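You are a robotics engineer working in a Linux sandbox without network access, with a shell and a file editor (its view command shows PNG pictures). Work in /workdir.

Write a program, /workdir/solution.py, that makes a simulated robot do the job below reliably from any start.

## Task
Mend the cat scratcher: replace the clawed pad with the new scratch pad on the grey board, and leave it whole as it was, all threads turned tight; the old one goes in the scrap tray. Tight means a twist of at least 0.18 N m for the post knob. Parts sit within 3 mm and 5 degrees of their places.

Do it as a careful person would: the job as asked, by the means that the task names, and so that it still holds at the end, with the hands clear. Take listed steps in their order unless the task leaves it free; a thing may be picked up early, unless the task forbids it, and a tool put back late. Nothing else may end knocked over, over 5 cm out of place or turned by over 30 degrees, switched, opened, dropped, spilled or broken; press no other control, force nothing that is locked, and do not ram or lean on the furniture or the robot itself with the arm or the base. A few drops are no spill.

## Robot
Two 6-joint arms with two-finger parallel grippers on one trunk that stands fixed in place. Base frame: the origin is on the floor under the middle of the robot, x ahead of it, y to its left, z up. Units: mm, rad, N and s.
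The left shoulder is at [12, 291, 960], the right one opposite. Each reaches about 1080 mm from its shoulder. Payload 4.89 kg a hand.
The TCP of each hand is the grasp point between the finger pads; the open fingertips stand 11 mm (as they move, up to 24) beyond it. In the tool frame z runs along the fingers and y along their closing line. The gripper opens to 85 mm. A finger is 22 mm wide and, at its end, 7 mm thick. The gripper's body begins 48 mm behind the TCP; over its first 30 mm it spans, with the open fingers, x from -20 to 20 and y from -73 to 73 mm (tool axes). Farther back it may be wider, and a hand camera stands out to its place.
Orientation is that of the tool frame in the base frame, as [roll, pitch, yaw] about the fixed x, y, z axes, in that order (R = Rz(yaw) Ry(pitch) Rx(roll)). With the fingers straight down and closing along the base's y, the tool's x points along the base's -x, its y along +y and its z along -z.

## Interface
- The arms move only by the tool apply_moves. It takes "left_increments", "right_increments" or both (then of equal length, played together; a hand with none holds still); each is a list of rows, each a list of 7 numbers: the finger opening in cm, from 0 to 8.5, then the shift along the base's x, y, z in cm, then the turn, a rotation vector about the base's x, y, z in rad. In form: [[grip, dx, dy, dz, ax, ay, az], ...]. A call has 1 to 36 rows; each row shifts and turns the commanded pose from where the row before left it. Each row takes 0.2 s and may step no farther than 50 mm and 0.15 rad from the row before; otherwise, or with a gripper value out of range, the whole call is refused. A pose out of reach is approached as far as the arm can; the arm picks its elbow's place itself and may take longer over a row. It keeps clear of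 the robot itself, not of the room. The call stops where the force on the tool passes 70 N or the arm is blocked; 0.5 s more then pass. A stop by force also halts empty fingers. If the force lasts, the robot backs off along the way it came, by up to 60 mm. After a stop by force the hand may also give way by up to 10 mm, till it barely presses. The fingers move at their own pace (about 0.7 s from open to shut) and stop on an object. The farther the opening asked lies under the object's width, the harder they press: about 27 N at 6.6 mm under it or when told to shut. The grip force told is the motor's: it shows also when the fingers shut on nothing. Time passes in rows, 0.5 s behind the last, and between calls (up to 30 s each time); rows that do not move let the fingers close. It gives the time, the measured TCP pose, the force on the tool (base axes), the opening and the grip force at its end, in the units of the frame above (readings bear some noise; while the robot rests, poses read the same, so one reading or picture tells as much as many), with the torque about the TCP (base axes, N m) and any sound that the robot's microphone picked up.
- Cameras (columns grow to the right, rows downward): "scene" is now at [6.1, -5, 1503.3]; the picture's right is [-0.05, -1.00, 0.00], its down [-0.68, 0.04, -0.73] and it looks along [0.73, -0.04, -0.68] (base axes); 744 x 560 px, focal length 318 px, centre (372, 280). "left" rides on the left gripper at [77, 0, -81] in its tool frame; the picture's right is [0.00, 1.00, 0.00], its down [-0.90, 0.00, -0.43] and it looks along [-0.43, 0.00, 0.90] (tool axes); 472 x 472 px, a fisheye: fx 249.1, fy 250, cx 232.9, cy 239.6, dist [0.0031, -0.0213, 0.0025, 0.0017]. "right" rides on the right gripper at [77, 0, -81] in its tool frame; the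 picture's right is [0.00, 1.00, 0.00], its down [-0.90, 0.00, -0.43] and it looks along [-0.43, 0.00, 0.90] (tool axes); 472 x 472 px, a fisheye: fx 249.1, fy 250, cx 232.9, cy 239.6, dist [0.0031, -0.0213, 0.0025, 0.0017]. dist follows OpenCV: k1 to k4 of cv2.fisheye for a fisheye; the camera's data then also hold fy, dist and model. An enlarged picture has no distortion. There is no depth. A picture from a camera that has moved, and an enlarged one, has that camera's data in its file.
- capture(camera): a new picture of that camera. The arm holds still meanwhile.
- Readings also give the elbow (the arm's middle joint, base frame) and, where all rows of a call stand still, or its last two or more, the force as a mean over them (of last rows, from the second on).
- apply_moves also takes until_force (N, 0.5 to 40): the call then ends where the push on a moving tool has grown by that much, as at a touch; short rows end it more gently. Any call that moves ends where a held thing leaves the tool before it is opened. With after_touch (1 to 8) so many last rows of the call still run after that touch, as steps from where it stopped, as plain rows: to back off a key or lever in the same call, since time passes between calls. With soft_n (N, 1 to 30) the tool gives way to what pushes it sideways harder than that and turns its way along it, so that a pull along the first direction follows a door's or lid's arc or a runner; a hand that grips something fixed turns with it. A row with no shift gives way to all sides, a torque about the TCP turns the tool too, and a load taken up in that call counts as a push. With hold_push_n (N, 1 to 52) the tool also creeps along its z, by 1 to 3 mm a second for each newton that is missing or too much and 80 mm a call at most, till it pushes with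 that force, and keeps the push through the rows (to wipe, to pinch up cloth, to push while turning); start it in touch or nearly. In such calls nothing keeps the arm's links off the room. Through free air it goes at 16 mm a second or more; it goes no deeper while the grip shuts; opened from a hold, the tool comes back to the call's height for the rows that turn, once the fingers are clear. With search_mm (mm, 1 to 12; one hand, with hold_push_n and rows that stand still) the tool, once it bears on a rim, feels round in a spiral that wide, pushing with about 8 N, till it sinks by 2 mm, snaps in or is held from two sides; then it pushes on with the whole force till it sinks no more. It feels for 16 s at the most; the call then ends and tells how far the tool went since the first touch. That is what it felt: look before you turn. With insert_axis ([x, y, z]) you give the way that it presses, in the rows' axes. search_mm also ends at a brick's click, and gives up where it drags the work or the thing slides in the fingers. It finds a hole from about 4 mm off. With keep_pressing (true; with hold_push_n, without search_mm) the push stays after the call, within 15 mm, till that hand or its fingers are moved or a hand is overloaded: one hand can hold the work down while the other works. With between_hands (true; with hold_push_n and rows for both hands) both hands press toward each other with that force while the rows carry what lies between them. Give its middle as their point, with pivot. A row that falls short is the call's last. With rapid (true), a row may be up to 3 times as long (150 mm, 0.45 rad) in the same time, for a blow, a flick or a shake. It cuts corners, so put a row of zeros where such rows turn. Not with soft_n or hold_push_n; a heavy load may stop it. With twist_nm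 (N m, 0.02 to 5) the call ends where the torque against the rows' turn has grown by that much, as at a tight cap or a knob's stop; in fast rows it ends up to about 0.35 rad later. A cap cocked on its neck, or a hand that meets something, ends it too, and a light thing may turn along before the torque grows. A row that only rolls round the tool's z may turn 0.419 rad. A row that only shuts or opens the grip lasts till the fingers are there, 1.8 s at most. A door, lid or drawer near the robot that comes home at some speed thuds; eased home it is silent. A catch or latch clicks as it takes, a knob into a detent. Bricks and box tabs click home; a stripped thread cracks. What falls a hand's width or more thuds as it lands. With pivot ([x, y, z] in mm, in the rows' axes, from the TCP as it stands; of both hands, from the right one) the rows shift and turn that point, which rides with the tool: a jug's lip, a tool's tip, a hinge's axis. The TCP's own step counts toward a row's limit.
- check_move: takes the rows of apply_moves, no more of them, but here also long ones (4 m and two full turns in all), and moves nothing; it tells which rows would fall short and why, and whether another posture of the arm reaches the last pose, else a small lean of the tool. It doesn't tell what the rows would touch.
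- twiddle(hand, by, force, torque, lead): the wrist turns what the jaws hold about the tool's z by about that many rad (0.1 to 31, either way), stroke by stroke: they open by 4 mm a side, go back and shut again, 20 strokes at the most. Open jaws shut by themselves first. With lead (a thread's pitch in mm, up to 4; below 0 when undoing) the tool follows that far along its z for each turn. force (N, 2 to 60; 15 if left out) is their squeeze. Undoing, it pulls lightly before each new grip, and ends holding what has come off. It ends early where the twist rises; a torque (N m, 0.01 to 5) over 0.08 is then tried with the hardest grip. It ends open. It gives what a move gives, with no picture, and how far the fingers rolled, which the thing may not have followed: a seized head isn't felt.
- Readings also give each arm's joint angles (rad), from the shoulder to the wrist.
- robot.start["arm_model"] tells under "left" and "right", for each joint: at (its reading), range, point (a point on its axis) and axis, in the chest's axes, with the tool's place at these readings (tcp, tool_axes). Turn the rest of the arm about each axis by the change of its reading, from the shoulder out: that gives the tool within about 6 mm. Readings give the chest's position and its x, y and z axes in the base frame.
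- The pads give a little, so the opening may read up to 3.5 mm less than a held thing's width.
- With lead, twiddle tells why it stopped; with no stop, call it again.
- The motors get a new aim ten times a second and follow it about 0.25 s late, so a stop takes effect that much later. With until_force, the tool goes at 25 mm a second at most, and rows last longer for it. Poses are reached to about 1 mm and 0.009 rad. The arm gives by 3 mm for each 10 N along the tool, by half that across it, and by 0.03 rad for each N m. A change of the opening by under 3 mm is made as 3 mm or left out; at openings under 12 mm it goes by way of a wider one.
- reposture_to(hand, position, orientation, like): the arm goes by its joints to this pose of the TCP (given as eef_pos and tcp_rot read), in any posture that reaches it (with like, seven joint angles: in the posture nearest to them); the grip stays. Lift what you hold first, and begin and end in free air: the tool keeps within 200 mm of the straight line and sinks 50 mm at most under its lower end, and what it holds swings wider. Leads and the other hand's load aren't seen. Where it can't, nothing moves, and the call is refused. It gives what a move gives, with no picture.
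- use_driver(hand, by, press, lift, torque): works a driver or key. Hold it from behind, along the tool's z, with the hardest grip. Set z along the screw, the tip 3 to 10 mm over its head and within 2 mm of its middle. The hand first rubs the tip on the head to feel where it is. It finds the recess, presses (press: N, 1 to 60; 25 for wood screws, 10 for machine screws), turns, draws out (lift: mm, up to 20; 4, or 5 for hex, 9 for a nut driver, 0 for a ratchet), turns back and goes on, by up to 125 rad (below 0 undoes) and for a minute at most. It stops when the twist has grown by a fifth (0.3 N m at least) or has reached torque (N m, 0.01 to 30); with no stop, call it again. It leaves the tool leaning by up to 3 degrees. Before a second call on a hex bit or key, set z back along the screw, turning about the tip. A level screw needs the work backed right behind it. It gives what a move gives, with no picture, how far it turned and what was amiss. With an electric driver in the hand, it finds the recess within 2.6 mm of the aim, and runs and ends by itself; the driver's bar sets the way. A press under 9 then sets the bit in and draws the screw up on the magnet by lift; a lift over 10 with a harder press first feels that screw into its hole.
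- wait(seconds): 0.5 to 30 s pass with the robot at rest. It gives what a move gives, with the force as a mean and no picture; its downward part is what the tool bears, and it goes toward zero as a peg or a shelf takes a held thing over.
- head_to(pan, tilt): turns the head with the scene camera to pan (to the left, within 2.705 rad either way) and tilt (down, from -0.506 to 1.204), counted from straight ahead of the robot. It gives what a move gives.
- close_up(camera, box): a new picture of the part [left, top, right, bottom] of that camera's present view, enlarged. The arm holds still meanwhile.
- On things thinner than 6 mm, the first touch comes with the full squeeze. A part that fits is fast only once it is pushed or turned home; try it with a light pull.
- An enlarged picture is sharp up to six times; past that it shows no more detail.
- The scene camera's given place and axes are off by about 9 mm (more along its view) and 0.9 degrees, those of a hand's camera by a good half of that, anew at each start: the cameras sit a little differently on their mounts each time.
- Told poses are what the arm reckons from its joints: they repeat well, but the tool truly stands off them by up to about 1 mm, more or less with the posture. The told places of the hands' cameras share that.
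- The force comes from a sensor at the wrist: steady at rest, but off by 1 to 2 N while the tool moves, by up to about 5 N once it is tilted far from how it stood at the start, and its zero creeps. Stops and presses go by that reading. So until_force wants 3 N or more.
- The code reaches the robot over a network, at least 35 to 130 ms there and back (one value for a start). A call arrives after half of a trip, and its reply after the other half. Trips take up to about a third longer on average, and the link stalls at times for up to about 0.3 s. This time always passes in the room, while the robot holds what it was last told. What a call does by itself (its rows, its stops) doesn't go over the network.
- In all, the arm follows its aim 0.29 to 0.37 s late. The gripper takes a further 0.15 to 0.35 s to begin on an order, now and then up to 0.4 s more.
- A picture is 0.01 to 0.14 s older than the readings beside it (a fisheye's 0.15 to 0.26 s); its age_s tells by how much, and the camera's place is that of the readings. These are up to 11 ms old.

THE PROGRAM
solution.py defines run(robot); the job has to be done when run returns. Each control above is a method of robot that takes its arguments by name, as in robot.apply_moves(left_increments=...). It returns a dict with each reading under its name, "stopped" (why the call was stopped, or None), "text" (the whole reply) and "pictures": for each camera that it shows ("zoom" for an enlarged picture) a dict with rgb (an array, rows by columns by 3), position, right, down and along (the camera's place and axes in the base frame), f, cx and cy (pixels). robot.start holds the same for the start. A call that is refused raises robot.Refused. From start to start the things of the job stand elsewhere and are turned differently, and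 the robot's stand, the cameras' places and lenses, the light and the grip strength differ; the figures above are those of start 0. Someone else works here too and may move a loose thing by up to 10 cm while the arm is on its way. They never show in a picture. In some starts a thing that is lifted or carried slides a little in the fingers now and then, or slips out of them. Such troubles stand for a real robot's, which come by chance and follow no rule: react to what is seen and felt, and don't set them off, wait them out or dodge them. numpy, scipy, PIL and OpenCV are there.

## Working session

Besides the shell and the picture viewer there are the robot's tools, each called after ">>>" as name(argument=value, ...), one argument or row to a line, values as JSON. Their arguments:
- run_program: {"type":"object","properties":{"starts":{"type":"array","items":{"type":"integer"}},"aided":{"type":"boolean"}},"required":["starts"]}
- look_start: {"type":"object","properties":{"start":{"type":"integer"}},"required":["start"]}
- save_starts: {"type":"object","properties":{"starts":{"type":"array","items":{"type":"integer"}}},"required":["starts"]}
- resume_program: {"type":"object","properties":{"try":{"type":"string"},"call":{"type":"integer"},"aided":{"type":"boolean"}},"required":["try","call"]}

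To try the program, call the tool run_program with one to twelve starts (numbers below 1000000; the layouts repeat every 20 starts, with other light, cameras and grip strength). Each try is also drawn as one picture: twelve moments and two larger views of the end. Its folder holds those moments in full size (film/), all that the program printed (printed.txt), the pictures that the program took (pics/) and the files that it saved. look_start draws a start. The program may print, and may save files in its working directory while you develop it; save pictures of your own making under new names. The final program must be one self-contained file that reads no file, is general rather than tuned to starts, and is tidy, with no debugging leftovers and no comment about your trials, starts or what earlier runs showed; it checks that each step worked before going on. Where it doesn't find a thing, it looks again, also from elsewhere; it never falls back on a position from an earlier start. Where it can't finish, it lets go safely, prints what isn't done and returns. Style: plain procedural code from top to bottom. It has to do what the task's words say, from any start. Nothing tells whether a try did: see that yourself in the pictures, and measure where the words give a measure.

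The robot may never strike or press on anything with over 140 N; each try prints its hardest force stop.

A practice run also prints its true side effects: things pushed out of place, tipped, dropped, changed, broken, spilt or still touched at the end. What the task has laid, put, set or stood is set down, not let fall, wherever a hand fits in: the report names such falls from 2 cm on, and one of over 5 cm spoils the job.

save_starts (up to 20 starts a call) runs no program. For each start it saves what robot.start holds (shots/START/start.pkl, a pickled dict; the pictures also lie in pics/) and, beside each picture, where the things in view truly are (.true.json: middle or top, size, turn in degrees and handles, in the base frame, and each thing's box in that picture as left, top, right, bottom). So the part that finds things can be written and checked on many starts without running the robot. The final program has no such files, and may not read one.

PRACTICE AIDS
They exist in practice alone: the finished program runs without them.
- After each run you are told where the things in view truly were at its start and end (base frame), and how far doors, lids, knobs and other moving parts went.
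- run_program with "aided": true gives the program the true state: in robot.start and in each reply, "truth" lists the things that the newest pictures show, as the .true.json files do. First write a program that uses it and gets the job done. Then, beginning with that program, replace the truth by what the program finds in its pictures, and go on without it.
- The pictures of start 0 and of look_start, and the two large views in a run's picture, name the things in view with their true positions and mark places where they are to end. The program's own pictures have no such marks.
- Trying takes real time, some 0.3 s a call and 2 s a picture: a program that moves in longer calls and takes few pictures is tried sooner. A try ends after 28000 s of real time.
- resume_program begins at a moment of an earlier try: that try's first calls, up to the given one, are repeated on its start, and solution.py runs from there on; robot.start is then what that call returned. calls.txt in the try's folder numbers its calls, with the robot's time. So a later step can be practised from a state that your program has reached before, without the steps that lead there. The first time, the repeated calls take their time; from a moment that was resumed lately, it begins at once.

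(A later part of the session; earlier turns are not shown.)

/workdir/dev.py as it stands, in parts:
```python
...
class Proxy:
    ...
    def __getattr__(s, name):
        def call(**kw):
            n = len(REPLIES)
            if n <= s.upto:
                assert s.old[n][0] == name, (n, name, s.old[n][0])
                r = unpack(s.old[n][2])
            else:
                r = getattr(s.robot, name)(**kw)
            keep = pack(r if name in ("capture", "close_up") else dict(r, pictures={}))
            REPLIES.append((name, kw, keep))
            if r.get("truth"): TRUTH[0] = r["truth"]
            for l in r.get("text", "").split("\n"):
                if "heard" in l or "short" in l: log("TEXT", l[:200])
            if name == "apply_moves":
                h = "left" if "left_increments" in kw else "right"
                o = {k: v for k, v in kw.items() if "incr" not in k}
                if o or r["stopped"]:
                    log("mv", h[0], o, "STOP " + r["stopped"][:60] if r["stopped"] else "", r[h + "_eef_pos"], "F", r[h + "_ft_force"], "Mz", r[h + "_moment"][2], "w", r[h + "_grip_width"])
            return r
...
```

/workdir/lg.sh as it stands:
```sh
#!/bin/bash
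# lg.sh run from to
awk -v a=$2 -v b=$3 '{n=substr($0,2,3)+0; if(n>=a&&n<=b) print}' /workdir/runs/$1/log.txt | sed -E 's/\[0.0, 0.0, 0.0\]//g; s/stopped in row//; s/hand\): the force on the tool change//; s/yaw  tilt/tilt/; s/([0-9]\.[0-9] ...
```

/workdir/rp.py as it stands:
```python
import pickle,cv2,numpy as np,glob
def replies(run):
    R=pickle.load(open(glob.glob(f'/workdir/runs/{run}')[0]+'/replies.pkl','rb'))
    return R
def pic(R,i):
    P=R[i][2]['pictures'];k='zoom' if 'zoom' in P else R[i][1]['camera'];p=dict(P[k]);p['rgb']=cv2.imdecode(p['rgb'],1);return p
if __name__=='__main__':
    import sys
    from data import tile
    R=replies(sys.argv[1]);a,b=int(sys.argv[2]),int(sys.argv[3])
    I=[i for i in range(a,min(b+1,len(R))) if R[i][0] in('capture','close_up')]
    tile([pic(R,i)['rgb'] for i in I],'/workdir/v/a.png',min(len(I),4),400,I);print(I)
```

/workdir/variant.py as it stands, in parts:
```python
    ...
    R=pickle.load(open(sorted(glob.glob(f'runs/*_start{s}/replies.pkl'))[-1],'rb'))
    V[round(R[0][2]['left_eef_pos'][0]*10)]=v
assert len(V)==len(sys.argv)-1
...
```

>>> run_program(
  starts=[103,106,107,109,111,113,114,116,117,118],
  aided=true,
)

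```text
start 103: the program ran to its end; ended at 746 s after 451 calls; force stops 0; side effects: none; picture: runs/017_start103/film.png
truly, at the start (base frame, mm): scratcher base middle [791.0, -93.0, 844.0], turned -99.0 degrees; scratch pad middle [791.0, -93.0, 785.0], turned -159.0 degrees; scratch pad middle [791.0, -93.0, 815.0], turned -69.0 degrees; scratch pad middle [791.0, -93.0, 845.0], turned -159.0 degrees; scratch pad middle [788.0, -384.0, 761.0], turned -35.0 degrees; scratch pad middle [791.0, -93.0, 905.0], turned -169.0 degrees; post collar middle [791.0, -93.0, 927.0], turned -99.0 degrees; post knob middle [791.0, -93.0, 949.0], turned -99.0 degrees; clawed pad middle [791.0, -93.0, 875.0], turned -79.0 degrees; scrap top [840.0, 189.0, 744.0], turned -80.0 degrees
truly, at the end (base frame, mm): scratcher base middle [792.0, -94.0, 844.0], turned -99.0 degrees; scratch pad middle [791.0, -93.0, 785.0], turned -159.0 degrees; scratch pad middle [791.0, -93.0, 815.0], turned -69.0 degrees; scratch pad middle [791.0, -93.0, 845.0], turned -159.0 degrees; scratch pad middle [791.0, -94.0, 875.0], turned 100.0 degrees; scratch pad middle [793.0, -94.0, 905.0], turned -170.0 degrees; post collar middle [791.0, -94.0, 927.0], turned -97.0 degrees; post knob middle [792.0, -94.0, 949.0], turned 73.0 degrees; clawed pad middle [837.0, 193.0, 759.0], turned -171.0 degrees; scrap top [840.0, 189.0, 744.0], turned -80.0 degrees
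truly, parts that move: gift box right front ear turns from 90 (shut) to 0 (open) degrees: 0 at the start, 0 to 0 on the way, 0 at the end
The scratcher is mended.
calls 451 sim 746.4 real 2872

start 106: the program ran to its end; ended at 785 s after 453 calls; force stops 0; side effects: none; picture: runs/017_start106/film.png
truly, at the start (base frame, mm): scratcher base middle [778.0, -50.0, 844.0], turned -67.0 degrees; scratch pad middle [778.0, -50.0, 785.0], turned -127.0 degrees; scratch pad middle [778.0, -50.0, 815.0], turned -37.0 degrees; scratch pad middle [778.0, -50.0, 845.0], turned -127.0 degrees; scratch pad middle [781.0, -371.0, 761.0], turned -150.0 degrees; scratch pad middle [778.0, -50.0, 905.0], turned -137.0 degrees; post collar middle [778.0, -50.0, 927.0], turned -67.0 degrees; post knob middle [778.0, -50.0, 949.0], turned -67.0 degrees; clawed pad middle [778.0, -50.0, 875.0], turned -47.0 degrees; scrap top [725.0, 252.0, 744.0], turned -87.0 degrees; scrap tray middle [725.0, 252.0, 757.0], turned -87.0 degrees
truly, at the end (base frame, mm): scratcher base middle [778.0, -50.0, 844.0], turned -67.0 degrees; scratch pad middle [778.0, -50.0, 785.0], turned -127.0 degrees; scratch pad middle [778.0, -50.0, 815.0], turned -37.0 degrees; scratch pad middle [778.0, -50.0, 845.0], turned -127.0 degrees; scratch pad middle [778.0, -50.0, 875.0], turned 134.0 degrees; scratch pad middle [778.0, -50.0, 905.0], turned -137.0 degrees; post collar middle [778.0, -49.0, 927.0], turned -66.0 degrees; post knob middle [778.0, -50.0, 949.0], turned 97.0 degrees; clawed pad middle [720.0, 252.0, 759.0], turned 4.0 degrees; scrap top [725.0, 252.0, 744.0], turned -87.0 degrees
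truly, parts that move: gift box right front ear turns from 90 (shut) to 0 (open) degrees: 0 at the start, 0 to 0 on the way, 0 at the end
The scratcher is mended.
calls 453 sim 784.9 real 3225

start 107: the program ran to its end; ended at 685 s after 425 calls; force stops 0; side effects: none; picture: runs/017_start107/film.png
truly, at the start (base frame, mm): scratcher base middle [806.0, -33.0, 844.0], turned -113.0 degrees; scratch pad middle [806.0, -33.0, 785.0], turned -173.0 degrees; scratch pad middle [806.0, -33.0, 815.0], turned -83.0 degrees; scratch pad middle [806.0, -33.0, 845.0], turned -173.0 degrees; scratch pad middle [865.0, -353.0, 761.0], turned -132.0 degrees; scratch pad middle [806.0, -33.0, 905.0], turned 177.0 degrees; post collar middle [806.0, -33.0, 927.0], turned -113.0 degrees; post knob middle [806.0, -33.0, 949.0], turned -113.0 degrees; clawed pad middle [806.0, -33.0, 875.0], turned -93.0 degrees; scrap top [797.0, 218.0, 744.0], turned -80.0 degrees
truly, at the end (base frame, mm): scratcher base middle [807.0, -33.0, 844.0], turned -113.0 degrees; scratch pad middle [808.0, -33.0, 785.0], turned -173.0 degrees; scratch pad middle [808.0, -33.0, 815.0], turned -83.0 degrees; scratch pad middle [808.0, -33.0, 845.0], turned -173.0 degrees; scratch pad middle [807.0, -33.0, 875.0], turned 87.0 degrees; scratch pad middle [807.0, -33.0, 905.0], turned 177.0 degrees; post collar middle [806.0, -33.0, 927.0], turned -117.0 degrees; post knob middle [807.0, -33.0, 949.0], turned 111.0 degrees; clawed pad middle [797.0, 217.0, 759.0], turned -169.0 degrees; scrap top [797.0, 217.0, 744.0], turned -80.0 degrees
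truly, parts that move: gift box right front ear turns from 90 (shut) to 0 (open) degrees: 0 at the start, 0 to 0 on the way, 0 at the end; gift box front wall turns from 90 (shut) to 0 (open) degrees: -0 at the start, -0 to -0 on the way, -0 at the end
The scratcher is mended.
calls 425 sim 685.0 real 2700

start 109: the program ran to its end; ended at 809 s after 497 calls; force stops 0; side effects: none; picture: runs/017_start109/film.png
truly, at the start (base frame, mm): scratcher base middle [796.0, -74.0, 844.0], turned -119.0 degrees; scratch pad middle [796.0, -74.0, 785.0], turned -179.0 degrees; scratch pad middle [796.0, -74.0, 815.0], turned -89.0 degrees; scratch pad middle [796.0, -74.0, 845.0], turned -179.0 degrees; scratch pad middle [767.0, -378.0, 761.0], turned 88.0 degrees; scratch pad middle [796.0, -74.0, 905.0], turned 171.0 degrees; post collar middle [796.0, -74.0, 927.0], turned -119.0 degrees; post knob middle [796.0, -74.0, 949.0], turned -119.0 degrees; clawed pad middle [796.0, -74.0, 875.0], turned -99.0 degrees; scrap top [819.0, 283.0, 744.0], turned -70.0 degrees; grey board middle [797.0, -361.0, 743.0], turned -73.0 degrees
truly, at the end (base frame, mm): scratcher base middle [797.0, -73.0, 844.0], turned -120.0 degrees; scratch pad middle [797.0, -74.0, 785.0], turned -180.0 degrees; scratch pad middle [797.0, -74.0, 815.0], turned -90.0 degrees; scratch pad middle [797.0, -74.0, 845.0], turned -180.0 degrees; scratch pad middle [796.0, -74.0, 875.0], turned -99.0 degrees; scratch pad middle [796.0, -74.0, 905.0], turned 171.0 degrees; post collar middle [796.0, -74.0, 927.0], turned -120.0 degrees; post knob middle [797.0, -73.0, 949.0], turned 103.0 degrees; clawed pad middle [818.0, 283.0, 759.0], turned -160.0 degrees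; scrap top [819.0, 283.0, 744.0], turned -70.0 degrees
The scratcher is mended.
calls 497 sim 808.7 real 2990

start 111: the program ran to its end; ended at 803 s after 472 calls; force stops 0; side effects: none; picture: runs/017_start111/film.png
truly, at the start (base frame, mm): scratcher base middle [831.0, 54.0, 844.0], turned -103.0 degrees; scratch pad middle [831.0, 54.0, 785.0], turned -163.0 degrees; scratch pad middle [831.0, 54.0, 815.0], turned -73.0 degrees; scratch pad middle [831.0, 54.0, 845.0], turned -163.0 degrees; scratch pad middle [797.0, -292.0, 761.0], turned -144.0 degrees; scratch pad middle [831.0, 54.0, 905.0], turned -173.0 degrees; post collar middle [831.0, 54.0, 927.0], turned -103.0 degrees; post knob middle [831.0, 54.0, 949.0], turned -103.0 degrees; clawed pad middle [831.0, 54.0, 875.0], turned -83.0 degrees; scrap top [834.0, 339.0, 744.0], turned -60.0 degrees; scrap tray middle [834.0, 339.0, 757.0], turned -60.0 degrees
truly, at the end (base frame, mm): scratcher base middle [832.0, 54.0, 844.0], turned -104.0 degrees; scratch pad middle [831.0, 55.0, 785.0], turned -164.0 degrees; scratch pad middle [831.0, 55.0, 815.0], turned -74.0 degrees; scratch pad middle [831.0, 55.0, 845.0], turned -164.0 degrees; scratch pad middle [831.0, 54.0, 875.0], turned -85.0 degrees; scratch pad middle [831.0, 53.0, 905.0], turned -175.0 degrees; post collar middle [831.0, 55.0, 927.0], turned -94.0 degrees; post knob middle [832.0, 54.0, 949.0], turned 128.0 degrees; clawed pad middle [833.0, 339.0, 759.0], turned -150.0 degrees; scrap top [834.0, 339.0, 744.0], turned -60.0 degrees
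truly, parts that move: gift box right front ear turns from 90 (shut) to 0 (open) degrees: 0 at the start, 0 to 0 on the way, 0 at the end
Trying again: the fingers did not get round the collar.
Trying again: the fingers did not get round the collar.
The scratcher is mended.
calls 472 sim 802.5 real 2863

start 113: the program ran to its end; ended at 772 s after 440 calls; force stops 0; side effects: none; picture: runs/017_start113/film.png
truly, at the start (base frame, mm): scratcher base middle [774.0, 64.0, 844.0], turned -78.0 degrees; scratch pad middle [774.0, 64.0, 785.0], turned -138.0 degrees; scratch pad middle [774.0, 64.0, 815.0], turned -48.0 degrees; scratch pad middle [774.0, 64.0, 845.0], turned -138.0 degrees; scratch pad middle [810.0, -249.0, 761.0], turned -18.0 degrees; scratch pad middle [774.0, 64.0, 905.0], turned -148.0 degrees; post collar middle [774.0, 64.0, 927.0], turned -78.0 degrees; post knob middle [774.0, 64.0, 949.0], turned -78.0 degrees; clawed pad middle [774.0, 64.0, 875.0], turned -58.0 degrees; scrap top [763.0, 310.0, 744.0], turned -69.0 degrees
truly, at the end (base frame, mm): scratcher base middle [774.0, 64.0, 844.0], turned -79.0 degrees; scratch pad middle [775.0, 64.0, 785.0], turned -139.0 degrees; scratch pad middle [775.0, 64.0, 815.0], turned -49.0 degrees; scratch pad middle [775.0, 64.0, 845.0], turned -139.0 degrees; scratch pad middle [774.0, 63.0, 875.0], turned -58.0 degrees; scratch pad middle [775.0, 64.0, 905.0], turned -149.0 degrees; post collar middle [774.0, 64.0, 927.0], turned -80.0 degrees; post knob middle [774.0, 64.0, 949.0], turned 159.0 degrees; clawed pad middle [763.0, 308.0, 759.0], turned 21.0 degrees; scrap top [763.0, 310.0, 744.0], turned -69.0 degrees
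The scratcher is mended.
calls 440 sim 771.5 real 3088

start 114: the program ran to its end; ended at 824 s after 441 calls; force stops 0; side effects: none; picture: runs/017_start114/film.png
truly, at the start (base frame, mm): scratcher base middle [820.0, -21.0, 844.0], turned -102.0 degrees; scratch pad middle [820.0, -21.0, 785.0], turned -162.0 degrees; scratch pad middle [820.0, -21.0, 815.0], turned -72.0 degrees; scratch pad middle [820.0, -21.0, 845.0], turned -162.0 degrees; scratch pad middle [813.0, -301.0, 761.0], turned -111.0 degrees; scratch pad middle [820.0, -21.0, 905.0], turned -172.0 degrees; post collar middle [820.0, -21.0, 927.0], turned -102.0 degrees; post knob middle [820.0, -21.0, 949.0], turned -102.0 degrees; clawed pad middle [820.0, -21.0, 875.0], turned -82.0 degrees; scrap top [791.0, 334.0, 744.0], turned -90.0 degrees
truly, at the end (base frame, mm): scratcher base middle [823.0, -22.0, 844.0], turned -106.0 degrees; scratch pad middle [824.0, -23.0, 785.0], turned -166.0 degrees; scratch pad middle [824.0, -23.0, 815.0], turned -76.0 degrees; scratch pad middle [824.0, -23.0, 845.0], turned -166.0 degrees; scratch pad middle [824.0, -23.0, 875.0], turned 94.0 degrees; scratch pad middle [823.0, -22.0, 905.0], turned -176.0 degrees; post collar middle [824.0, -22.0, 927.0], turned -108.0 degrees; post knob middle [823.0, -22.0, 949.0], turned 95.0 degrees; clawed pad middle [791.0, 339.0, 759.0], turned 178.0 degrees; scrap top [791.0, 334.0, 744.0], turned -90.0 degrees
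truly, parts that move: gift box left front ear turns from 90 (shut) to 0 (open) degrees: -0 at the start, -0 to -0 on the way, -0 at the end
The scratcher is mended.
calls 441 sim 823.6 real 2927

start 116: the program ran to its end; ended at 719 s after 436 calls; force stops 0; side effects: none; picture: runs/017_start116/film.png
truly, at the start (base frame, mm): scratcher base middle [765.0, 17.0, 844.0], turned -114.0 degrees; scratch pad middle [765.0, 17.0, 785.0], turned -174.0 degrees; scratch pad middle [765.0, 17.0, 815.0], turned -84.0 degrees; scratch pad middle [765.0, 17.0, 845.0], turned -174.0 degrees; scratch pad middle [780.0, -274.0, 761.0], turned -9.0 degrees; scratch pad middle [765.0, 17.0, 905.0], turned 176.0 degrees; post collar middle [765.0, 17.0, 927.0], turned -114.0 degrees; post knob middle [765.0, 17.0, 949.0], turned -114.0 degrees; clawed pad middle [765.0, 17.0, 875.0], turned -94.0 degrees; scrap top [787.0, 329.0, 744.0], turned -114.0 degrees
truly, at the end (base frame, mm): scratcher base middle [765.0, 17.0, 844.0], turned -114.0 degrees; scratch pad middle [766.0, 17.0, 785.0], turned -175.0 degrees; scratch pad middle [766.0, 17.0, 815.0], turned -85.0 degrees; scratch pad middle [766.0, 17.0, 845.0], turned -175.0 degrees; scratch pad middle [766.0, 17.0, 875.0], turned 86.0 degrees; scratch pad middle [764.0, 17.0, 905.0], turned 175.0 degrees; post collar middle [764.0, 17.0, 927.0], turned -121.0 degrees; post knob middle [765.0, 17.0, 949.0], turned 56.0 degrees; clawed pad middle [786.0, 329.0, 759.0], turned -25.0 degrees; scrap top [787.0, 329.0, 744.0], turned -114.0 degrees
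truly, parts that move: gift box left front ear turns from 90 (shut) to 0 (open) degrees: -0 at the start, -0 to -0 on the way, -0 at the end
The scratcher is mended.
calls 436 sim 719.5 real 2963

start 117: the program ran to its end; ended at 720 s after 443 calls; force stops 0; side effects: none; picture: runs/017_start117/film.png
truly, at the start (base frame, mm): scratcher base middle [774.0, -3.0, 844.0], turned -72.0 degrees; scratch pad middle [774.0, -3.0, 785.0], turned -132.0 degrees; scratch pad middle [774.0, -3.0, 815.0], turned -42.0 degrees; scratch pad middle [774.0, -3.0, 845.0], turned -132.0 degrees; scratch pad middle [673.0, -278.0, 761.0], turned 172.0 degrees; scratch pad middle [774.0, -3.0, 905.0], turned -142.0 degrees; post collar middle [774.0, -3.0, 927.0], turned -72.0 degrees; post knob middle [774.0, -3.0, 949.0], turned -72.0 degrees; clawed pad middle [774.0, -3.0, 875.0], turned -52.0 degrees; scrap top [739.0, 321.0, 744.0], turned -94.0 degrees; scrap tray middle [739.0, 321.0, 757.0], turned -94.0 degrees
truly, at the end (base frame, mm): scratcher base middle [774.0, -4.0, 844.0], turned -72.0 degrees; scratch pad middle [774.0, -4.0, 785.0], turned -132.0 degrees; scratch pad middle [774.0, -4.0, 815.0], turned -42.0 degrees; scratch pad middle [774.0, -4.0, 845.0], turned -132.0 degrees; scratch pad middle [773.0, -3.0, 875.0], turned 127.0 degrees; scratch pad middle [774.0, -4.0, 905.0], turned -142.0 degrees; post collar middle [773.0, -4.0, 927.0], turned -68.0 degrees; post knob middle [774.0, -4.0, 949.0], turned 94.0 degrees; clawed pad middle [734.0, 322.0, 759.0], turned -5.0 degrees; scrap top [739.0, 321.0, 744.0], turned -94.0 degrees
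truly, parts that move: gift box left front ear turns from 90 (shut) to 0 (open) degrees: -0 at the start, -0 to -0 on the way, -0 at the end; gift box front wall turns from 90 (shut) to 0 (open) degrees: -0 at the start, -0 to -0 on the way, -0 at the end
Trying again: the fingers did not get round the good pad.
The scratcher is mended.
calls 443 sim 720.5 real 2768

start 118: the program ran to its end; ended at 881 s after 521 calls; force stops 0; side effects: none; picture: runs/017_start118/film.png
truly, at the start (base frame, mm): scratcher base middle [766.0, 74.0, 844.0], turned -66.0 degrees; scratch pad middle [766.0, 74.0, 785.0], turned -126.0 degrees; scratch pad middle [766.0, 74.0, 815.0], turned -36.0 degrees; scratch pad middle [766.0, 74.0, 845.0], turned -126.0 degrees; scratch pad middle [756.0, -239.0, 761.0], turned 103.0 degrees; scratch pad middle [766.0, 74.0, 905.0], turned -136.0 degrees; post collar middle [766.0, 74.0, 927.0], turned -66.0 degrees; post knob middle [766.0, 74.0, 949.0], turned -66.0 degrees; clawed pad middle [766.0, 74.0, 875.0], turned -46.0 degrees; scrap top [768.0, 357.0, 744.0], turned -83.0 degrees
truly, at the end (base frame, mm): scratcher base middle [767.0, 76.0, 844.0], turned 62.0 degrees; scratch pad middle [766.0, 77.0, 785.0], turned 2.0 degrees; scratch pad middle [766.0, 77.0, 815.0], turned 92.0 degrees; scratch pad middle [766.0, 77.0, 845.0], turned -3.0 degrees; scratch pad middle [767.0, 76.0, 875.0], turned 77.0 degrees; scratch pad middle [767.0, 77.0, 905.0], turned -15.0 degrees; post collar middle [768.0, 75.0, 927.0], turned 58.0 degrees; post knob middle [767.0, 76.0, 949.0], turned -98.0 degrees; clawed pad middle [765.0, 356.0, 759.0], turned -172.0 degrees; scrap top [768.0, 357.0, 744.0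], turned -83.0 degrees
truly, parts that move: gift box left front ear turns from 90 (shut) to 0 (open) degrees: -0 at the start, -0 to -0 on the way, -0 at the end
Trying again: the fingers did not get round the new pad.
The scratcher is mended.
calls 521 sim 880.8 real 3388
```

```bash
cd /workdir; grep -o "base yaw [-0-9.]*" -n runs/017_start118/log.txt | awk -F: '{print $1, $2}' | uniq -f1 | head -20; ./lg.sh 017_start118 395 530 190 | grep -v "set_fingers 57"
```

```text
6 base yaw -66.0
42 base yaw 63.0
232 base yaw 62.0
[395 668.7] =seek True post knob [666.7, 210.3, 739.2] [0.0, 0.1, 0.3] merit 0.97 | err [-0.3, 0.3, -0.4] tilt 0 (post knob)
[399 673.2] mv l {'until_force': 6} [666.5, 210.3, 765.3] F [-1.1, -0.6, -0.8] Mz 0.01 w 56.4
[402 679.5] =set_fingers 32.46 w 38.1 gf 19.1 F [-1.4, -0.8, -1.0] at [666.4, 210.4, 765.4] lastfit 1.00 [665.7, 210.5, 740.9] [0.0, 0.1, 0.3]
[403 681.4] put_on_post left
[407 686.9] =sight_stud True [766.1, 76.6, 934.2] support 0.99 | err [-0.9, 1.6] base yaw 63.0
[408 686.9] =pose_in_hand [-0.5, 0.3, -25.1] support 0.91 | err [-0.9, 0.5, 0.1] tilt 0 (post knob)
[410 688.9] =pose_in_hand [-1.7, 0.6, -22.7] support 0.85 | err [-1.7, 1.5, 1.8] tilt 1 (post knob)
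[410 688.9] inject [-0.8, 1.8, 0.0]
[410 688.9] feel_onto_post left [766.8, 77.4, 964.9] 
[412 690.4] mv l {'until_force': 3.5} [767.1, 77.6, 976.0] F [-1.0, 0.2, -1.2] Mz 0.02 w 38.1
[414 692.9] mv l {'until_force': 3.5} STOP 7 (left d [766.7, 77.1, 972.6] F [-1.0, -1.0, -0.6] Mz 0.01 w 38.1
[418 698.8] mv l {'until_force': 3.5} STOP 7 (left d [768.4, 77.2, 973.7] F [-1.6, 0.1, -1.0] Mz 0.01 w 38.1
[422 704.5] mv l {'until_force': 3.5} STOP 6 (left d [765.2, 78.2, 973.7] F [-1.1, -0.4, -0.5] Mz 0.01 w 38.1
[426 710.1] mv l {'until_force': 3.5} STOP 6 (left d [767.5, 79.3, 973.6] F [-1.6, -0.6, -0.4] Mz 0.01 w 38.1
[430 715.7] mv l {'until_force': 3.5} STOP 12 (left d [766.3, 75.9, 966.5] F [-1.5, -0.5, -0.5] Mz 0.03 w 38.1
[431 719.9] =feel_onto_post True INSERT seated [766.8, 77.4, 964.9] at [766.3, 75.9, 966.5]
[432 721.3] =set_fingers 55.96 w 55.9 gf 0.0 F [-1.4, -0.2, -0.6] at [766.3, 75.9, 966.5] lastfit 0.85 [-1.7, 0.6, -22.7] 
[435 724.2] =fit_on_post post knob [765.7, 76.4, 942.6] support 0.91 | err [-1.3, 0.4, 1.0] tilt 0 (post knob)
[435 724.2] screw_knob_down
[437 725.6] mv l {'until_force': 6} [765.2, 76.7, 968.3] F [-0.8, -0.3, -0.7] Mz 0.02 w 58.0
[440 731.8] =straddle_knob rise 8.47 support 0.91 [767.1, 76.1, 942.7] | err [0.1, 0.1, 1.0] tilt 0 (post knob) | err [0.1, 0.1] base yaw 63.0
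[441 734.0] =set_fingers 32.46 w 37.6 gf 18.8 F [-1.5, 0.3, -1.0] at [766.9, 75.8, 968.7] lastfit 0.91 [767.1, 76.1, 942.7] 
[443 735.0] mv l {'twist_nm': 0.15} [766.7, 75.8, 967.7] F [-1.7, 0.2, 4.2] Mz 0.04 w 37.6
[449 748.3] =straddle_knob rise 7.26 support 0.92 [767.3, 75.9, 941.5] | err [0.3, -0.1, 0.8] tilt 0 (post knob) | err [0.3, -0.1] base yaw 63.0
[450 750.5] =set_fingers 32.46 w 38.1 gf 19.1 F [-1.5, -0.7, -1.4] at [767.4, 75.5, 966.8] lastfit 0.92 [767.3, 75.9, 941.5] 
[452 751.4] mv l {'twist_nm': 0.15} [767.6, 76.1, 965.7] F [-2.2, -0.2, 5.1] Mz 0.05 w 38.1
[458 764.7] =straddle_knob rise 6.11 support 0.94 [767.5, 76.0, 940.3] | err [0.5, 0.0, 0.7] tilt 0 (post knob) | err [0.5, 0.0] base yaw 63.0
[459 767.3] =set_fingers 32.46 w 37.6 gf 18.6 F [-3.5, -1.7, -0.9] at [767.2, 75.6, 966.0] lastfit 0.94 [767.5, 76.0, 940.3] 
[461 768.2] mv l {'twist_nm': 0.15} [767.2, 76.0, 964.8] F [-1.4, -3.0, 4.6] Mz 0.04 w 37.6
[466 780.4] =straddle_knob rise 4.90 support 0.91 [767.4, 75.9, 939.1] | err [0.4, -0.1, 0.4] tilt 0 (post knob) | err [0.4, -0.1] base yaw 63.0
[467 781.9] =set_fingers 32.46 w 37.6 gf 21.7 F [-1.1, -0.2, -0.2] at [767.0, 75.7, 965.8] lastfit 0.91 [767.4, 75.9, 939.1] 
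[469 782.9] mv l {'twist_nm': 0.15} [766.9, 75.8, 964.5] F [-2.2, 0.4, 6.2] Mz 0.03 w 37.6
[473 793.6] =straddle_knob rise 4.19 support 0.93 [767.4, 76.0, 938.4] | err [0.4, 0.0, 1.7] tilt 0 (post knob) | err [0.4, 0.0] base yaw 63.0
[474 795.9] =set_fingers 32.46 w 38.1 gf 19.2 F [-1.5, -2.8, -1.2] at [767.1, 75.7, 964.0] lastfit 0.93 [767.4, 76.0, 938.4] 
[476 796.9] mv l {'twist_nm': 0.15} [767.0, 76.0, 962.7] F [-1.9, 0.0, 4.1] Mz 0.04 w 38.1
[480 807.7] =straddle_knob rise 2.81 support 0.94 [767.4, 76.1, 937.0] | err [0.4, 0.1, 1.4] tilt 0 (post knob) | err [0.4, 0.1] base yaw 63.0
[481 809.9] =set_fingers 32.46 w 37.6 gf 19.0 F [-1.5, -3.1, -1.6] at [767.5, 75.6, 963.3] lastfit 0.94 [767.4, 76.1, 937.0] 
[483 810.9] mv l {'twist_nm': 0.15} [766.7, 76.0, 962.5] F [-5.0, -0.2, 4.8] Mz 0.04 w 37.6
[484 813.2] mv l {'twist_nm': 0.12} [767.5, 75.8, 961.9] F [-2.5, -1.0, 5.5] Mz 0.03 w 37.6
[488 826.0] =straddle_knob rise 1.61 support 0.93 [767.5, 76.0, 935.8] | err [0.5, -0.0, 1.2] tilt 0 (post knob) | err [0.5, -0.0] base yaw 62.0
[489 827.5] =set_fingers 32.46 w 37.6 gf 20.5 F [-2.2, -1.3, -0.2] at [767.3, 75.5, 962.5] lastfit 0.93 [767.5, 76.0, 935.8] 
[491 828.5] mv l {'twist_nm': 0.12} [767.2, 76.1, 961.4] F [-6.0, 0.1, 5.4] Mz 0.03 w 37.6
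[492 836.4] mv l {'twist_nm': 0.12} STOP 13 (left hand): the torque grew by the amount [767.4, 75.9, 961.0] F [-1.9, -0.4, 0.4] Mz -0.27 w 37.6
[493 842.4] twist_tight left
[496 846.4] =straddle_knob rise 0.99 support 0.93 [766.3, 75.7, 935.2] | err [-0.7, -0.3, 1.5] tilt 0 (post knob) | err [-0.7, -0.3] base yaw 62.0
[497 848.0] =set_fingers 23.96 w 37.6 gf 31.6 F [0.2, -1.9, 0.1] at [766.7, 75.6, 961.0] lastfit 0.93 [766.3, 75.7, 935.2] 
[519 873.3] =twist_tight (True, [0.02, 0.06, 0.04, 0.09, 0.08, 0.06, 0.07, 0.11, 0.09, 0.11, 0.13, 0.19, 0.13, 0.2, 0.23, 0.3, 0.27, 0.28, 0.4, 0.33], '| err [-0.7, -0.3] base yaw 62.0')
[520 874.9] =set_fingers 60 w 60.9 gf 0.0 F [-1.1, -0.1, -0.4] at [766.6, 75.8, 958.4] lastfit 0.93 [766.3, 75.7, 935.2] 
```

```bash
cd /workdir; sed -n 1,50p runs/017_start118/log.txt | sed -E 's/ +/ /g; s/\[0.0, 0.0, 0.0\]//; s/stopped in row//; s/hand\): the force on the tool change//' | cut -c1-190 | sed -n '28,50p'; python - <<'E'
from rp import *
R=replies('017_start118')
for i in range(88,116):
    n,kw,r=R[i]
    if n=='apply_moves':
        rows=np.array(kw['left_increments']); print(i,len(rows),rows[0,0].round(1),rows[:,1:].sum(0).round(2).tolist(),r['left_eef_pos'],r['left_ft_force'],r['left_moment'],r['stopped'] and r['stopped'][:30])
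E
```

```text
[103 186.6] =set_fingers 23.9638324201106 w 37.6 gf 31.8 F [1.4, -1.8, -0.6] at [766.9, 74.7, 967.8] lastfit 1.00 [767.1, 75.3, 942.3] 
[108 193.2] mv l {'until_force': 3} STOP  7 (left d [766.8, 75.1, 974.2] F [-1.1, -0.4, 0.8] Mz 0.0 w 37.6
[110 198.1] =set_fingers 57.9638324201106 w 58.5 gf 0.0 F [-0.8, 0.7, -0.3] at [766.5, 75.3, 968.6] lastfit 1.00 [767.1, 75.3, 942.3] 
[115 206.1] =straddle_knob rise 8.78 support 0.99 [767.2, 75.3, 943.0]  | err [1.2, 1.3, 1.3] yaw tilt 0 (post knob) | err [1.2, 1.3] base yaw -66.0
[116 207.6] =set_fingers 23.9638324201106 w 37.2 gf 31.8 F [1.1, -1.3, -0.2] at [766.9, 74.5, 969.4] lastfit 0.99 [767.2, 75.3, 943.0] 
[121 216.0] mv l {'until_force': 3} [766.4, 75.3, 980.0] F [-0.6, 0.9, -1.2] Mz 0.0 w 38.1
[122 220.5] park left
[125 227.6] =pose_in_hand [-0.9, 0.5, -23.9]  support 0.87 | err [0.2, 0.4, 0.5] yaw tilt 0 (post knob)
[127 229.1] mv l {'until_force': 7} STOP  15 (left d [666.9, 210.2, 764.2] F [-0.4, 0.8, 0.7] Mz 0.02 w 38.1
[129 235.4] =set_fingers 55.9638324201106 w 55.9 gf 0.1 F [-0.2, 1.0, 0.0] at [666.9, 210.2, 764.2] lastfit 0.87 [-0.9, 0.5, -23.9] 
[131 237.5] =seek True post knob [666.6, 210.3, 739.4] [0.0, 0.0, 0.3] merit 0.93 | err [-0.4, 0.3, -0.2] yaw tilt 0 (post knob)
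[131 237.5] deliver collar park
[131 237.5] =choose_hand left grip 0.0
[131 237.5] take left collar
[135 243.2] =sight_stud True [766.0, 76.0, 934.2] support 0.99 | err [-1.0, 1.0] base yaw 63.0
[136 243.2] =fit_on_post collar [765.1, 76.2, 919.3]  support 0.88 | err [-0.9, 0.2, -0.7] yaw tilt 0 (post collar)
[140 247.7] mv l {'until_force': 6} [765.1, 76.0, 942.7] F [0.1, 0.4, -0.1] Mz 0.03 w 70.0
[143 253.7] =set_fingers 46.45050752225661 w 50.8 gf 18.1 F [0.0, 0.5, -0.5] at [764.9, 76.0, 942.9] lastfit 1.00 [765.6, 76.3, 919.2] 
[144 253.7] mv l {'until_force': 6} [765.0, 76.0, 997.7] F [-0.1, 0.0, -1.4] Mz 0.0 w 50.8
[144 257.3] park left
[147 261.6] =pose_in_hand [1.0, 0.4, -23.4] [0.0, 0.0, -0.2] support 1.00 | err [-0.3, 0.4, -0.4] yaw tilt 0 (post collar)
[149 263.1] mv l {'until_force': 7} STOP  15 (left d [833.4, 229.8, 762.5] F [0.2, 1.1, -0.5] Mz 0.02 w 50.3
[151 269.2] =set_fingers 69.9505075222566 w 70.7 gf 0.1 F [0.0, 1.1, -0.5] at [833.5, 229.8, 762.9] lastfit 1.00 [1.0, 0.4, -23.4] [0.0, 0.0, -0.2]
88 1 5.8 [0.0, 0.0, 0.0, 0.0, 0.0, 0.0] [767.0, 73.8, 967.5] [-0.8, 0.2, -1.2] [-0.02, -0.1, 0.0] None
89 15 5.8 [0.0, 0.0, 0.0, 0.0, 0.0, -5.6] [767.0, 74.9, 964.5] [-0.3, 0.2, -0.6] [-0.05, -0.04, 0.01] None
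91 3 5.8 [0.0, 0.04, 0.25, -0.01, -0.01, -0.0] [766.9, 75.3, 966.6] [-0.5, -0.2, -0.8] [0.01, -0.07, -0.01] None
92 1 2.4 [0.0, 0.0, 0.0, 0.0, 0.0, 0.0] [766.8, 74.7, 966.7] [0.1, -3.1, -0.8] [-0.05, -0.07, 0.0] None
93 1 2.4 [0.0, 0.0, -0.3, 0.0, 0.0, 0.0] [766.9, 74.5, 966.6] [-0.2, -3.2, 4.5] [0.0, 0.01, 0.02] None
94 2 2.4 [0.0, 0.0, 0.01, 0.0, 0.0, 0.6] [766.6, 74.8, 966.7] [-0.4, -1.7, 4.8] [0.02, 0.11, -0.03] None
95 13 2.4 [0.0, 0.0, 0.1, 0.0, 0.0, 5.0] [766.9, 74.7, 968.0] [-0.6, -3.5, 3.2] [-0.12, -0.1, -0.03] None
96 1 5.8 [0.0, 0.0, 0.0, 0.0, 0.0, 0.0] [767.1, 74.2, 967.9] [-0.7, 0.7, -1.2] [-0.1, -0.1, 0.01] None
97 15 5.8 [0.0, 0.0, 0.0, 0.0, 0.0, -5.6] [766.8, 75.6, 965.4] [-0.9, 0.4, -0.6] [-0.05, -0.13, 0.0] None
99 3 5.8 [0.03, -0.03, 0.29, -0.0, -0.0, -0.0] [766.7, 75.8, 968.6] [-0.4, 0.2, -0.8] [-0.04, -0.05, 0.01] None
100 3 5.8 [0.04, -0.05, -0.03, 0.0, 0.0, 0.0] [767.8, 74.8, 968.5] [-0.2, 0.2, -0.9] [-0.03, -0.02, 0.0] None
101 3 5.8 [-0.07, 0.05, -0.02, -0.0, -0.0, -0.01] [766.7, 74.8, 967.6] [-0.2, 0.4, -0.8] [-0.08, -0.02, 0.01] None
102 1 2.4 [0.0, 0.0, 0.0, 0.0, 0.0, 0.0] [766.9, 74.7, 967.8] [1.4, -1.8, -0.6] [-0.05, -0.04, 0.03] None
103 1 2.4 [0.0, 0.0, -0.3, 0.0, 0.0, 0.0] [767.0, 74.5, 967.7] [0.2, -3.3, 4.6] [0.0, -0.01, 0.05] None
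104 2 2.4 [0.0, 0.0, 0.01, 0.0, 0.0, 0.6] [766.7, 74.7, 967.7] [-0.1, -2.1, 5.6] [-0.05, 0.12, -0.02] None
105 13 2.4 [0.0, 0.0, 0.1, 0.0, 0.0, 5.0] [766.8, 74.7, 968.2] [0.6, -2.0, 2.6] [-0.19, 0.01, -0.01] None
106 2 2.4 [0.0, 0.0, 0.3, 0.0, 0.0, 0.0] [766.6, 74.9, 969.0] [0.1, -2.1, -1.2] [-0.22, -0.01, 0.0] None
107 11 2.4 [0.0, 0.0, 1.0, 0.0, 0.0, 0.0] [766.8, 75.1, 974.2] [-1.1, -0.4, 0.8] [-0.04, -0.11, 0.0] stopped in row 7 (left hand): 
108 3 2.4 [0.0, 0.0, -0.52, 0.0, 0.0, 0.0] [766.7, 74.4, 968.4] [-0.5, -2.4, 1.4] [-0.1, -0.03, 0.05] None
109 1 5.8 [0.0, 0.0, 0.0, 0.0, 0.0, 0.0] [766.5, 75.3, 968.6] [-0.8, 0.7, -0.3] [-0.11, -0.11, 0.02] None
110 15 5.8 [0.0, 0.0, 0.0, 0.0, 0.0, -5.6] [766.5, 74.9, 967.9] [0.0, 0.6, -0.5] [-0.09, 0.0, 0.03] None
112 3 5.8 [0.07, 0.04, 0.11, 0.0, 0.0, -0.0] [767.4, 76.0, 969.0] [-0.1, 0.6, -0.7] [-0.09, -0.02, 0.02] None
113 3 5.8 [-0.02, -0.07, -0.0, 0.0, 0.0, -0.0] [767.8, 75.0, 969.1] [0.5, 0.7, -0.3] [-0.12, 0.08, 0.01] None
114 3 5.8 [-0.06, 0.03, -0.01, -0.0, -0.0, 0.0] [766.9, 75.1, 969.3] [0.1, 1.0, -0.3] [-0.15, 0.03, 0.0] None
115 1 2.4 [0.0, 0.0, 0.0, 0.0, 0.0, 0.0] [766.9, 74.5, 969.4] [1.1, -1.3, -0.2] [-0.17, 0.02, 0.0] None
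```

```bash
cd /workdir; python - <<'E'
from rp import *
R=replies('017_start118')
for i in range(108,126):
    n,kw,r=R[i]
    T=[(t['name'][:9],t['centre'],t['yaw'],t.get('tilt')) for t in r.get('truth') or [] if 'base' in t['name'] or 'knob' in t['name']]
    if n=='apply_moves':
        rows=np.array(kw['left_increments']); print(i,len(rows),rows[0,0].round(1),rows[:,1:].sum(0).round(2).tolist(),r['left_eef_pos'],r['left_ft_force'],r['left_moment'],r['stopped'] and r['stopped'][:30],T)
    else: print(i,n,T)
E
grep -h "straddle_knob\|until_force': 3}" runs/017_start1{03,06,07,09,11,13,14,16,17}/log.txt | awk '/until_force/{print prev; print $0} {prev=$0}' | sed -E 's/ +/ /g; s/stopped in row//; s/hand\): the force on the tool change//' | cut -c1-200 | head -60
```

```text
108 3 2.4 [0.0, 0.0, -0.52, 0.0, 0.0, 0.0] [766.7, 74.4, 968.4] [-0.5, -2.4, 1.4] [-0.1, -0.03, 0.05] None [('scratcher', [766.0, 74.0, 844.0], -66.0, 0), ('post knob', [766.0, 74.0, 957.0], 14.0, 0)]
109 1 5.8 [0.0, 0.0, 0.0, 0.0, 0.0, 0.0] [766.5, 75.3, 968.6] [-0.8, 0.7, -0.3] [-0.11, -0.11, 0.02] None [('scratcher', [766.0, 74.0, 844.0], -66.0, 0), ('post knob', [766.0, 74.0, 957.0], 14.0, 0)]
110 15 5.8 [0.0, 0.0, 0.0, 0.0, 0.0, -5.6] [766.5, 74.9, 967.9] [0.0, 0.6, -0.5] [-0.09, 0.0, 0.03] None [('scratcher', [766.0, 74.0, 844.0], -66.0, 0), ('post knob', [766.0, 74.0, 957.0], 14.0, 0)]
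111 close_up [('scratcher', [766.0, 74.0, 844.0], -66.0, 0), ('post knob', [766.0, 74.0, 957.0], 14.0, 0)]
112 3 5.8 [0.07, 0.04, 0.11, 0.0, 0.0, -0.0] [767.4, 76.0, 969.0] [-0.1, 0.6, -0.7] [-0.09, -0.02, 0.02] None [('scratcher', [766.0, 74.0, 844.0], -66.0, 0), ('post knob', [766.0, 74.0, 957.0], 14.0, 0)]
113 3 5.8 [-0.02, -0.07, -0.0, 0.0, 0.0, -0.0] [767.8, 75.0, 969.1] [0.5, 0.7, -0.3] [-0.12, 0.08, 0.01] None [('scratcher', [766.0, 74.0, 844.0], -66.0, 0), ('post knob', [766.0, 74.0, 957.0], 14.0, 0)]
114 3 5.8 [-0.06, 0.03, -0.01, -0.0, -0.0, 0.0] [766.9, 75.1, 969.3] [0.1, 1.0, -0.3] [-0.15, 0.03, 0.0] None [('scratcher', [766.0, 74.0, 844.0], -66.0, 0), ('post knob', [766.0, 74.0, 957.0], 14.0, 0)]
115 1 2.4 [0.0, 0.0, 0.0, 0.0, 0.0, 0.0] [766.9, 74.5, 969.4] [1.1, -1.3, -0.2] [-0.17, 0.02, 0.0] None [('scratcher', [766.0, 74.0, 844.0], -66.0, 0), ('post knob', [766.0, 74.0, 957.0], 14.0, 0)]
116 1 2.4 [0.0, 0.0, -0.3, 0.0, 0.0, 0.0] [766.9, 74.5, 969.4] [0.4, -2.0, 4.7] [-0.13, 0.08, -0.02] None [('scratcher', [766.0, 74.0, 844.0], -66.0, 0), ('post knob', [766.0, 74.0, 957.0], 14.0, 0)]
117 2 2.4 [0.0, 0.0, 0.01, 0.0, 0.0, 0.6] [766.4, 75.5, 967.6] [-0.4, -0.1, 2.6] [-0.07, -0.02, -0.48] None [('scratcher', [766.0, 75.0, 844.0], -64.0, 0), ('post knob', [766.0, 75.0, 957.0], 17.0, 0)]
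118 13 2.4 [0.0, 0.0, 0.1, 0.0, 0.0, 5.0] [766.2, 75.5, 969.0] [0.5, -0.8, -0.8] [0.1, 0.03, 0.0] None [('scratcher', [767.0, 75.0, 844.0], 63.0, 0), ('post knob', [766.0, 75.0, 960.0], 143.0, 0)]
119 2 2.4 [0.0, 0.0, 0.3, 0.0, 0.0, 0.0] [766.2, 75.6, 970.6] [0.3, -0.2, -1.2] [0.01, 0.05, 0.01] None [('scratcher', [767.0, 75.0, 844.0], 63.0, 0), ('post knob', [766.0, 75.0, 962.0], 143.0, 0)]
120 11 2.4 [0.0, 0.0, 1.0, 0.0, 0.0, 0.0] [766.4, 75.3, 980.0] [-0.6, 0.9, -1.2] [-0.14, -0.07, 0.0] None [('scratcher', [767.0, 75.0, 844.0], 63.0, 0), ('post knob', [766.0, 75.0, 971.0], 143.0, 0)]
121 4 2.4 [0.0, 0.0, 1.82, 0.0, 0.0, 0.0] [766.6, 75.5, 998.9] [-0.5, 0.5, -1.4] [-0.08, -0.06, 0.0] None [('scratcher', [767.0, 75.0, 844.0], 63.0, 0), ('post knob', [766.0, 75.0, 990.0], 143.0, 0)]
122 21 2.4 [-10.06, 13.51, -0.07, 0.0, -0.0, -2.64] [666.0, 210.2, 998.6] [-0.1, 0.2, -0.6] [-0.05, -0.01, 0.01] None [('scratcher', [767.0, 75.0, 844.0], 63.0, 0), ('post knob', [666.0, 210.0, 990.0], -8.0, 0)]
123 7 2.4 [-0.0, 0.04, -19.74, 0.0, -0.0, -0.01] [666.0, 210.8, 801.1] [-0.1, 0.5, -0.4] [-0.08, -0.01, 0.03] None [('scratcher', [767.0, 75.0, 844.0], 63.0, 0), ('post knob', [665.0, 211.0, 792.0], -8.0, 0)]
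124 close_up [('scratcher', [767.0, 75.0, 844.0], 63.0, 0), ('post knob', [665.0, 211.0, 792.0], -8.0, 0)]
125 3 2.4 [0.08, -0.08, 0.0, 0.0, 0.0, 0.0] [666.6, 210.1, 801.1] [-0.2, 0.8, -0.9] [-0.12, -0.02, 0.01] None [('scratcher', [767.0, 75.0, 844.0], 63.0, 0), ('post knob', [666.0, 210.0, 792.0], -8.0, 0)]
[113 199.3] =straddle_knob rise 7.67 support 0.84 [792.0, -93.9, 941.8] [0.0, 0.0, 0.0] | err [0.0, 0.1, 0.1] yaw tilt 0 (post knob) | err [1.0, -0.9] base yaw -99.0
[119 207.5] mv r {'until_force': 3} [792.6, -93.6, 978.9] F [-0.1, -0.7, -0.3] Mz -0.04 w 37.6
[113 210.2] =straddle_knob rise 7.29 support 0.82 [777.7, -49.1, 941.2] [0.0, 0.0, 0.0] | err [-0.3, -0.1, -0.4] yaw tilt 0 (post knob) | err [-0.3, 0.9] base yaw -67.0
[119 218.8] mv r {'until_force': 3} [777.9, -49.5, 979.0] F [-0.2, 0.2, -0.3] Mz -0.01 w 37.5
[100 174.0] =straddle_knob rise 7.96 support 0.99 [807.7, -33.2, 942.6] [0.0, 0.0, 0.0] | err [0.7, -0.2, 2.0] yaw tilt 0 (post knob) | err [0.7, -0.2] base yaw -112.0
[106 181.8] mv r {'until_force': 3} [807.6, -33.5, 979.9] F [-0.2, 0.4, -0.7] Mz -0.02 w 37.8
[ 99 176.3] =straddle_knob rise 8.21 support 1.00 [797.6, -74.6, 942.7] [0.0, 0.0, 0.0] | err [1.6, -0.6, 2.0] yaw tilt 0 (post knob) | err [1.6, -0.6] base yaw -119.0
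[105 184.0] mv r {'until_force': 3} [797.5, -75.0, 980.3] F [0.0, 0.0, -0.9] Mz 0.0 w 38.1
[ 98 182.4] =straddle_knob rise 8.06 support 1.00 [830.8, 53.2, 941.8] [0.0, 0.0, 0.0] | err [-0.2, -0.8, 1.1] yaw tilt 0 (post knob) | err [-0.2, -0.8] base yaw -103.0
[104 190.6] mv l {'until_force': 3} [830.6, 53.4, 979.0] F [-0.3, 0.7, -0.6] Mz 0.0 w 37.6
[ 93 177.7] =straddle_knob rise 7.11 support 0.87 [774.1, 64.5, 941.3] [0.0, 0.0, 0.0] | err [0.1, 0.5, 0.7] yaw tilt 0 (post knob) | err [0.1, 0.5] base yaw -78.0
[ 99 186.2] mv l {'until_force': 3} [774.3, 64.5, 978.4] F [0.5, -0.1, -1.1] Mz 0.0 w 37.2
[107 202.1] =straddle_knob rise 7.47 support 0.85 [820.6, -21.0, 941.1] [0.0, 0.0, 0.0] | err [0.6, 1.0, -0.6] yaw tilt 0 (post knob) | err [0.6, 0.0] base yaw -102.0
[113 210.4] mv r {'until_force': 3} [819.8, -20.6, 978.7] F [0.0, 0.1, -0.2] Mz -0.02 w 38.1
[115 204.4] =straddle_knob rise 7.61 support 0.83 [764.9, 16.6, 942.0] [0.0, 0.0, 0.0] | err [-0.1, -0.4, 0.4] yaw tilt 0 (post knob) | err [-0.1, -0.4] base yaw -114.0
[121 212.4] mv l {'until_force': 3} [765.1, 17.2, 979.5] F [0.0, -0.3, -0.6] Mz -0.03 w 38.0
[109 192.2] =straddle_knob rise 7.29 support 0.83 [773.7, -4.1, 941.6] [0.0, 0.0, 0.0] | err [-0.3, -0.1, -0.0] yaw tilt 0 (post knob) | err [-0.3, -0.1] base yaw -72.0
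[115 199.9] mv l {'until_force': 3} [773.4, -3.8, 979.1] F [0.1, -0.5, -0.5] Mz -0.01 w 37.6
```

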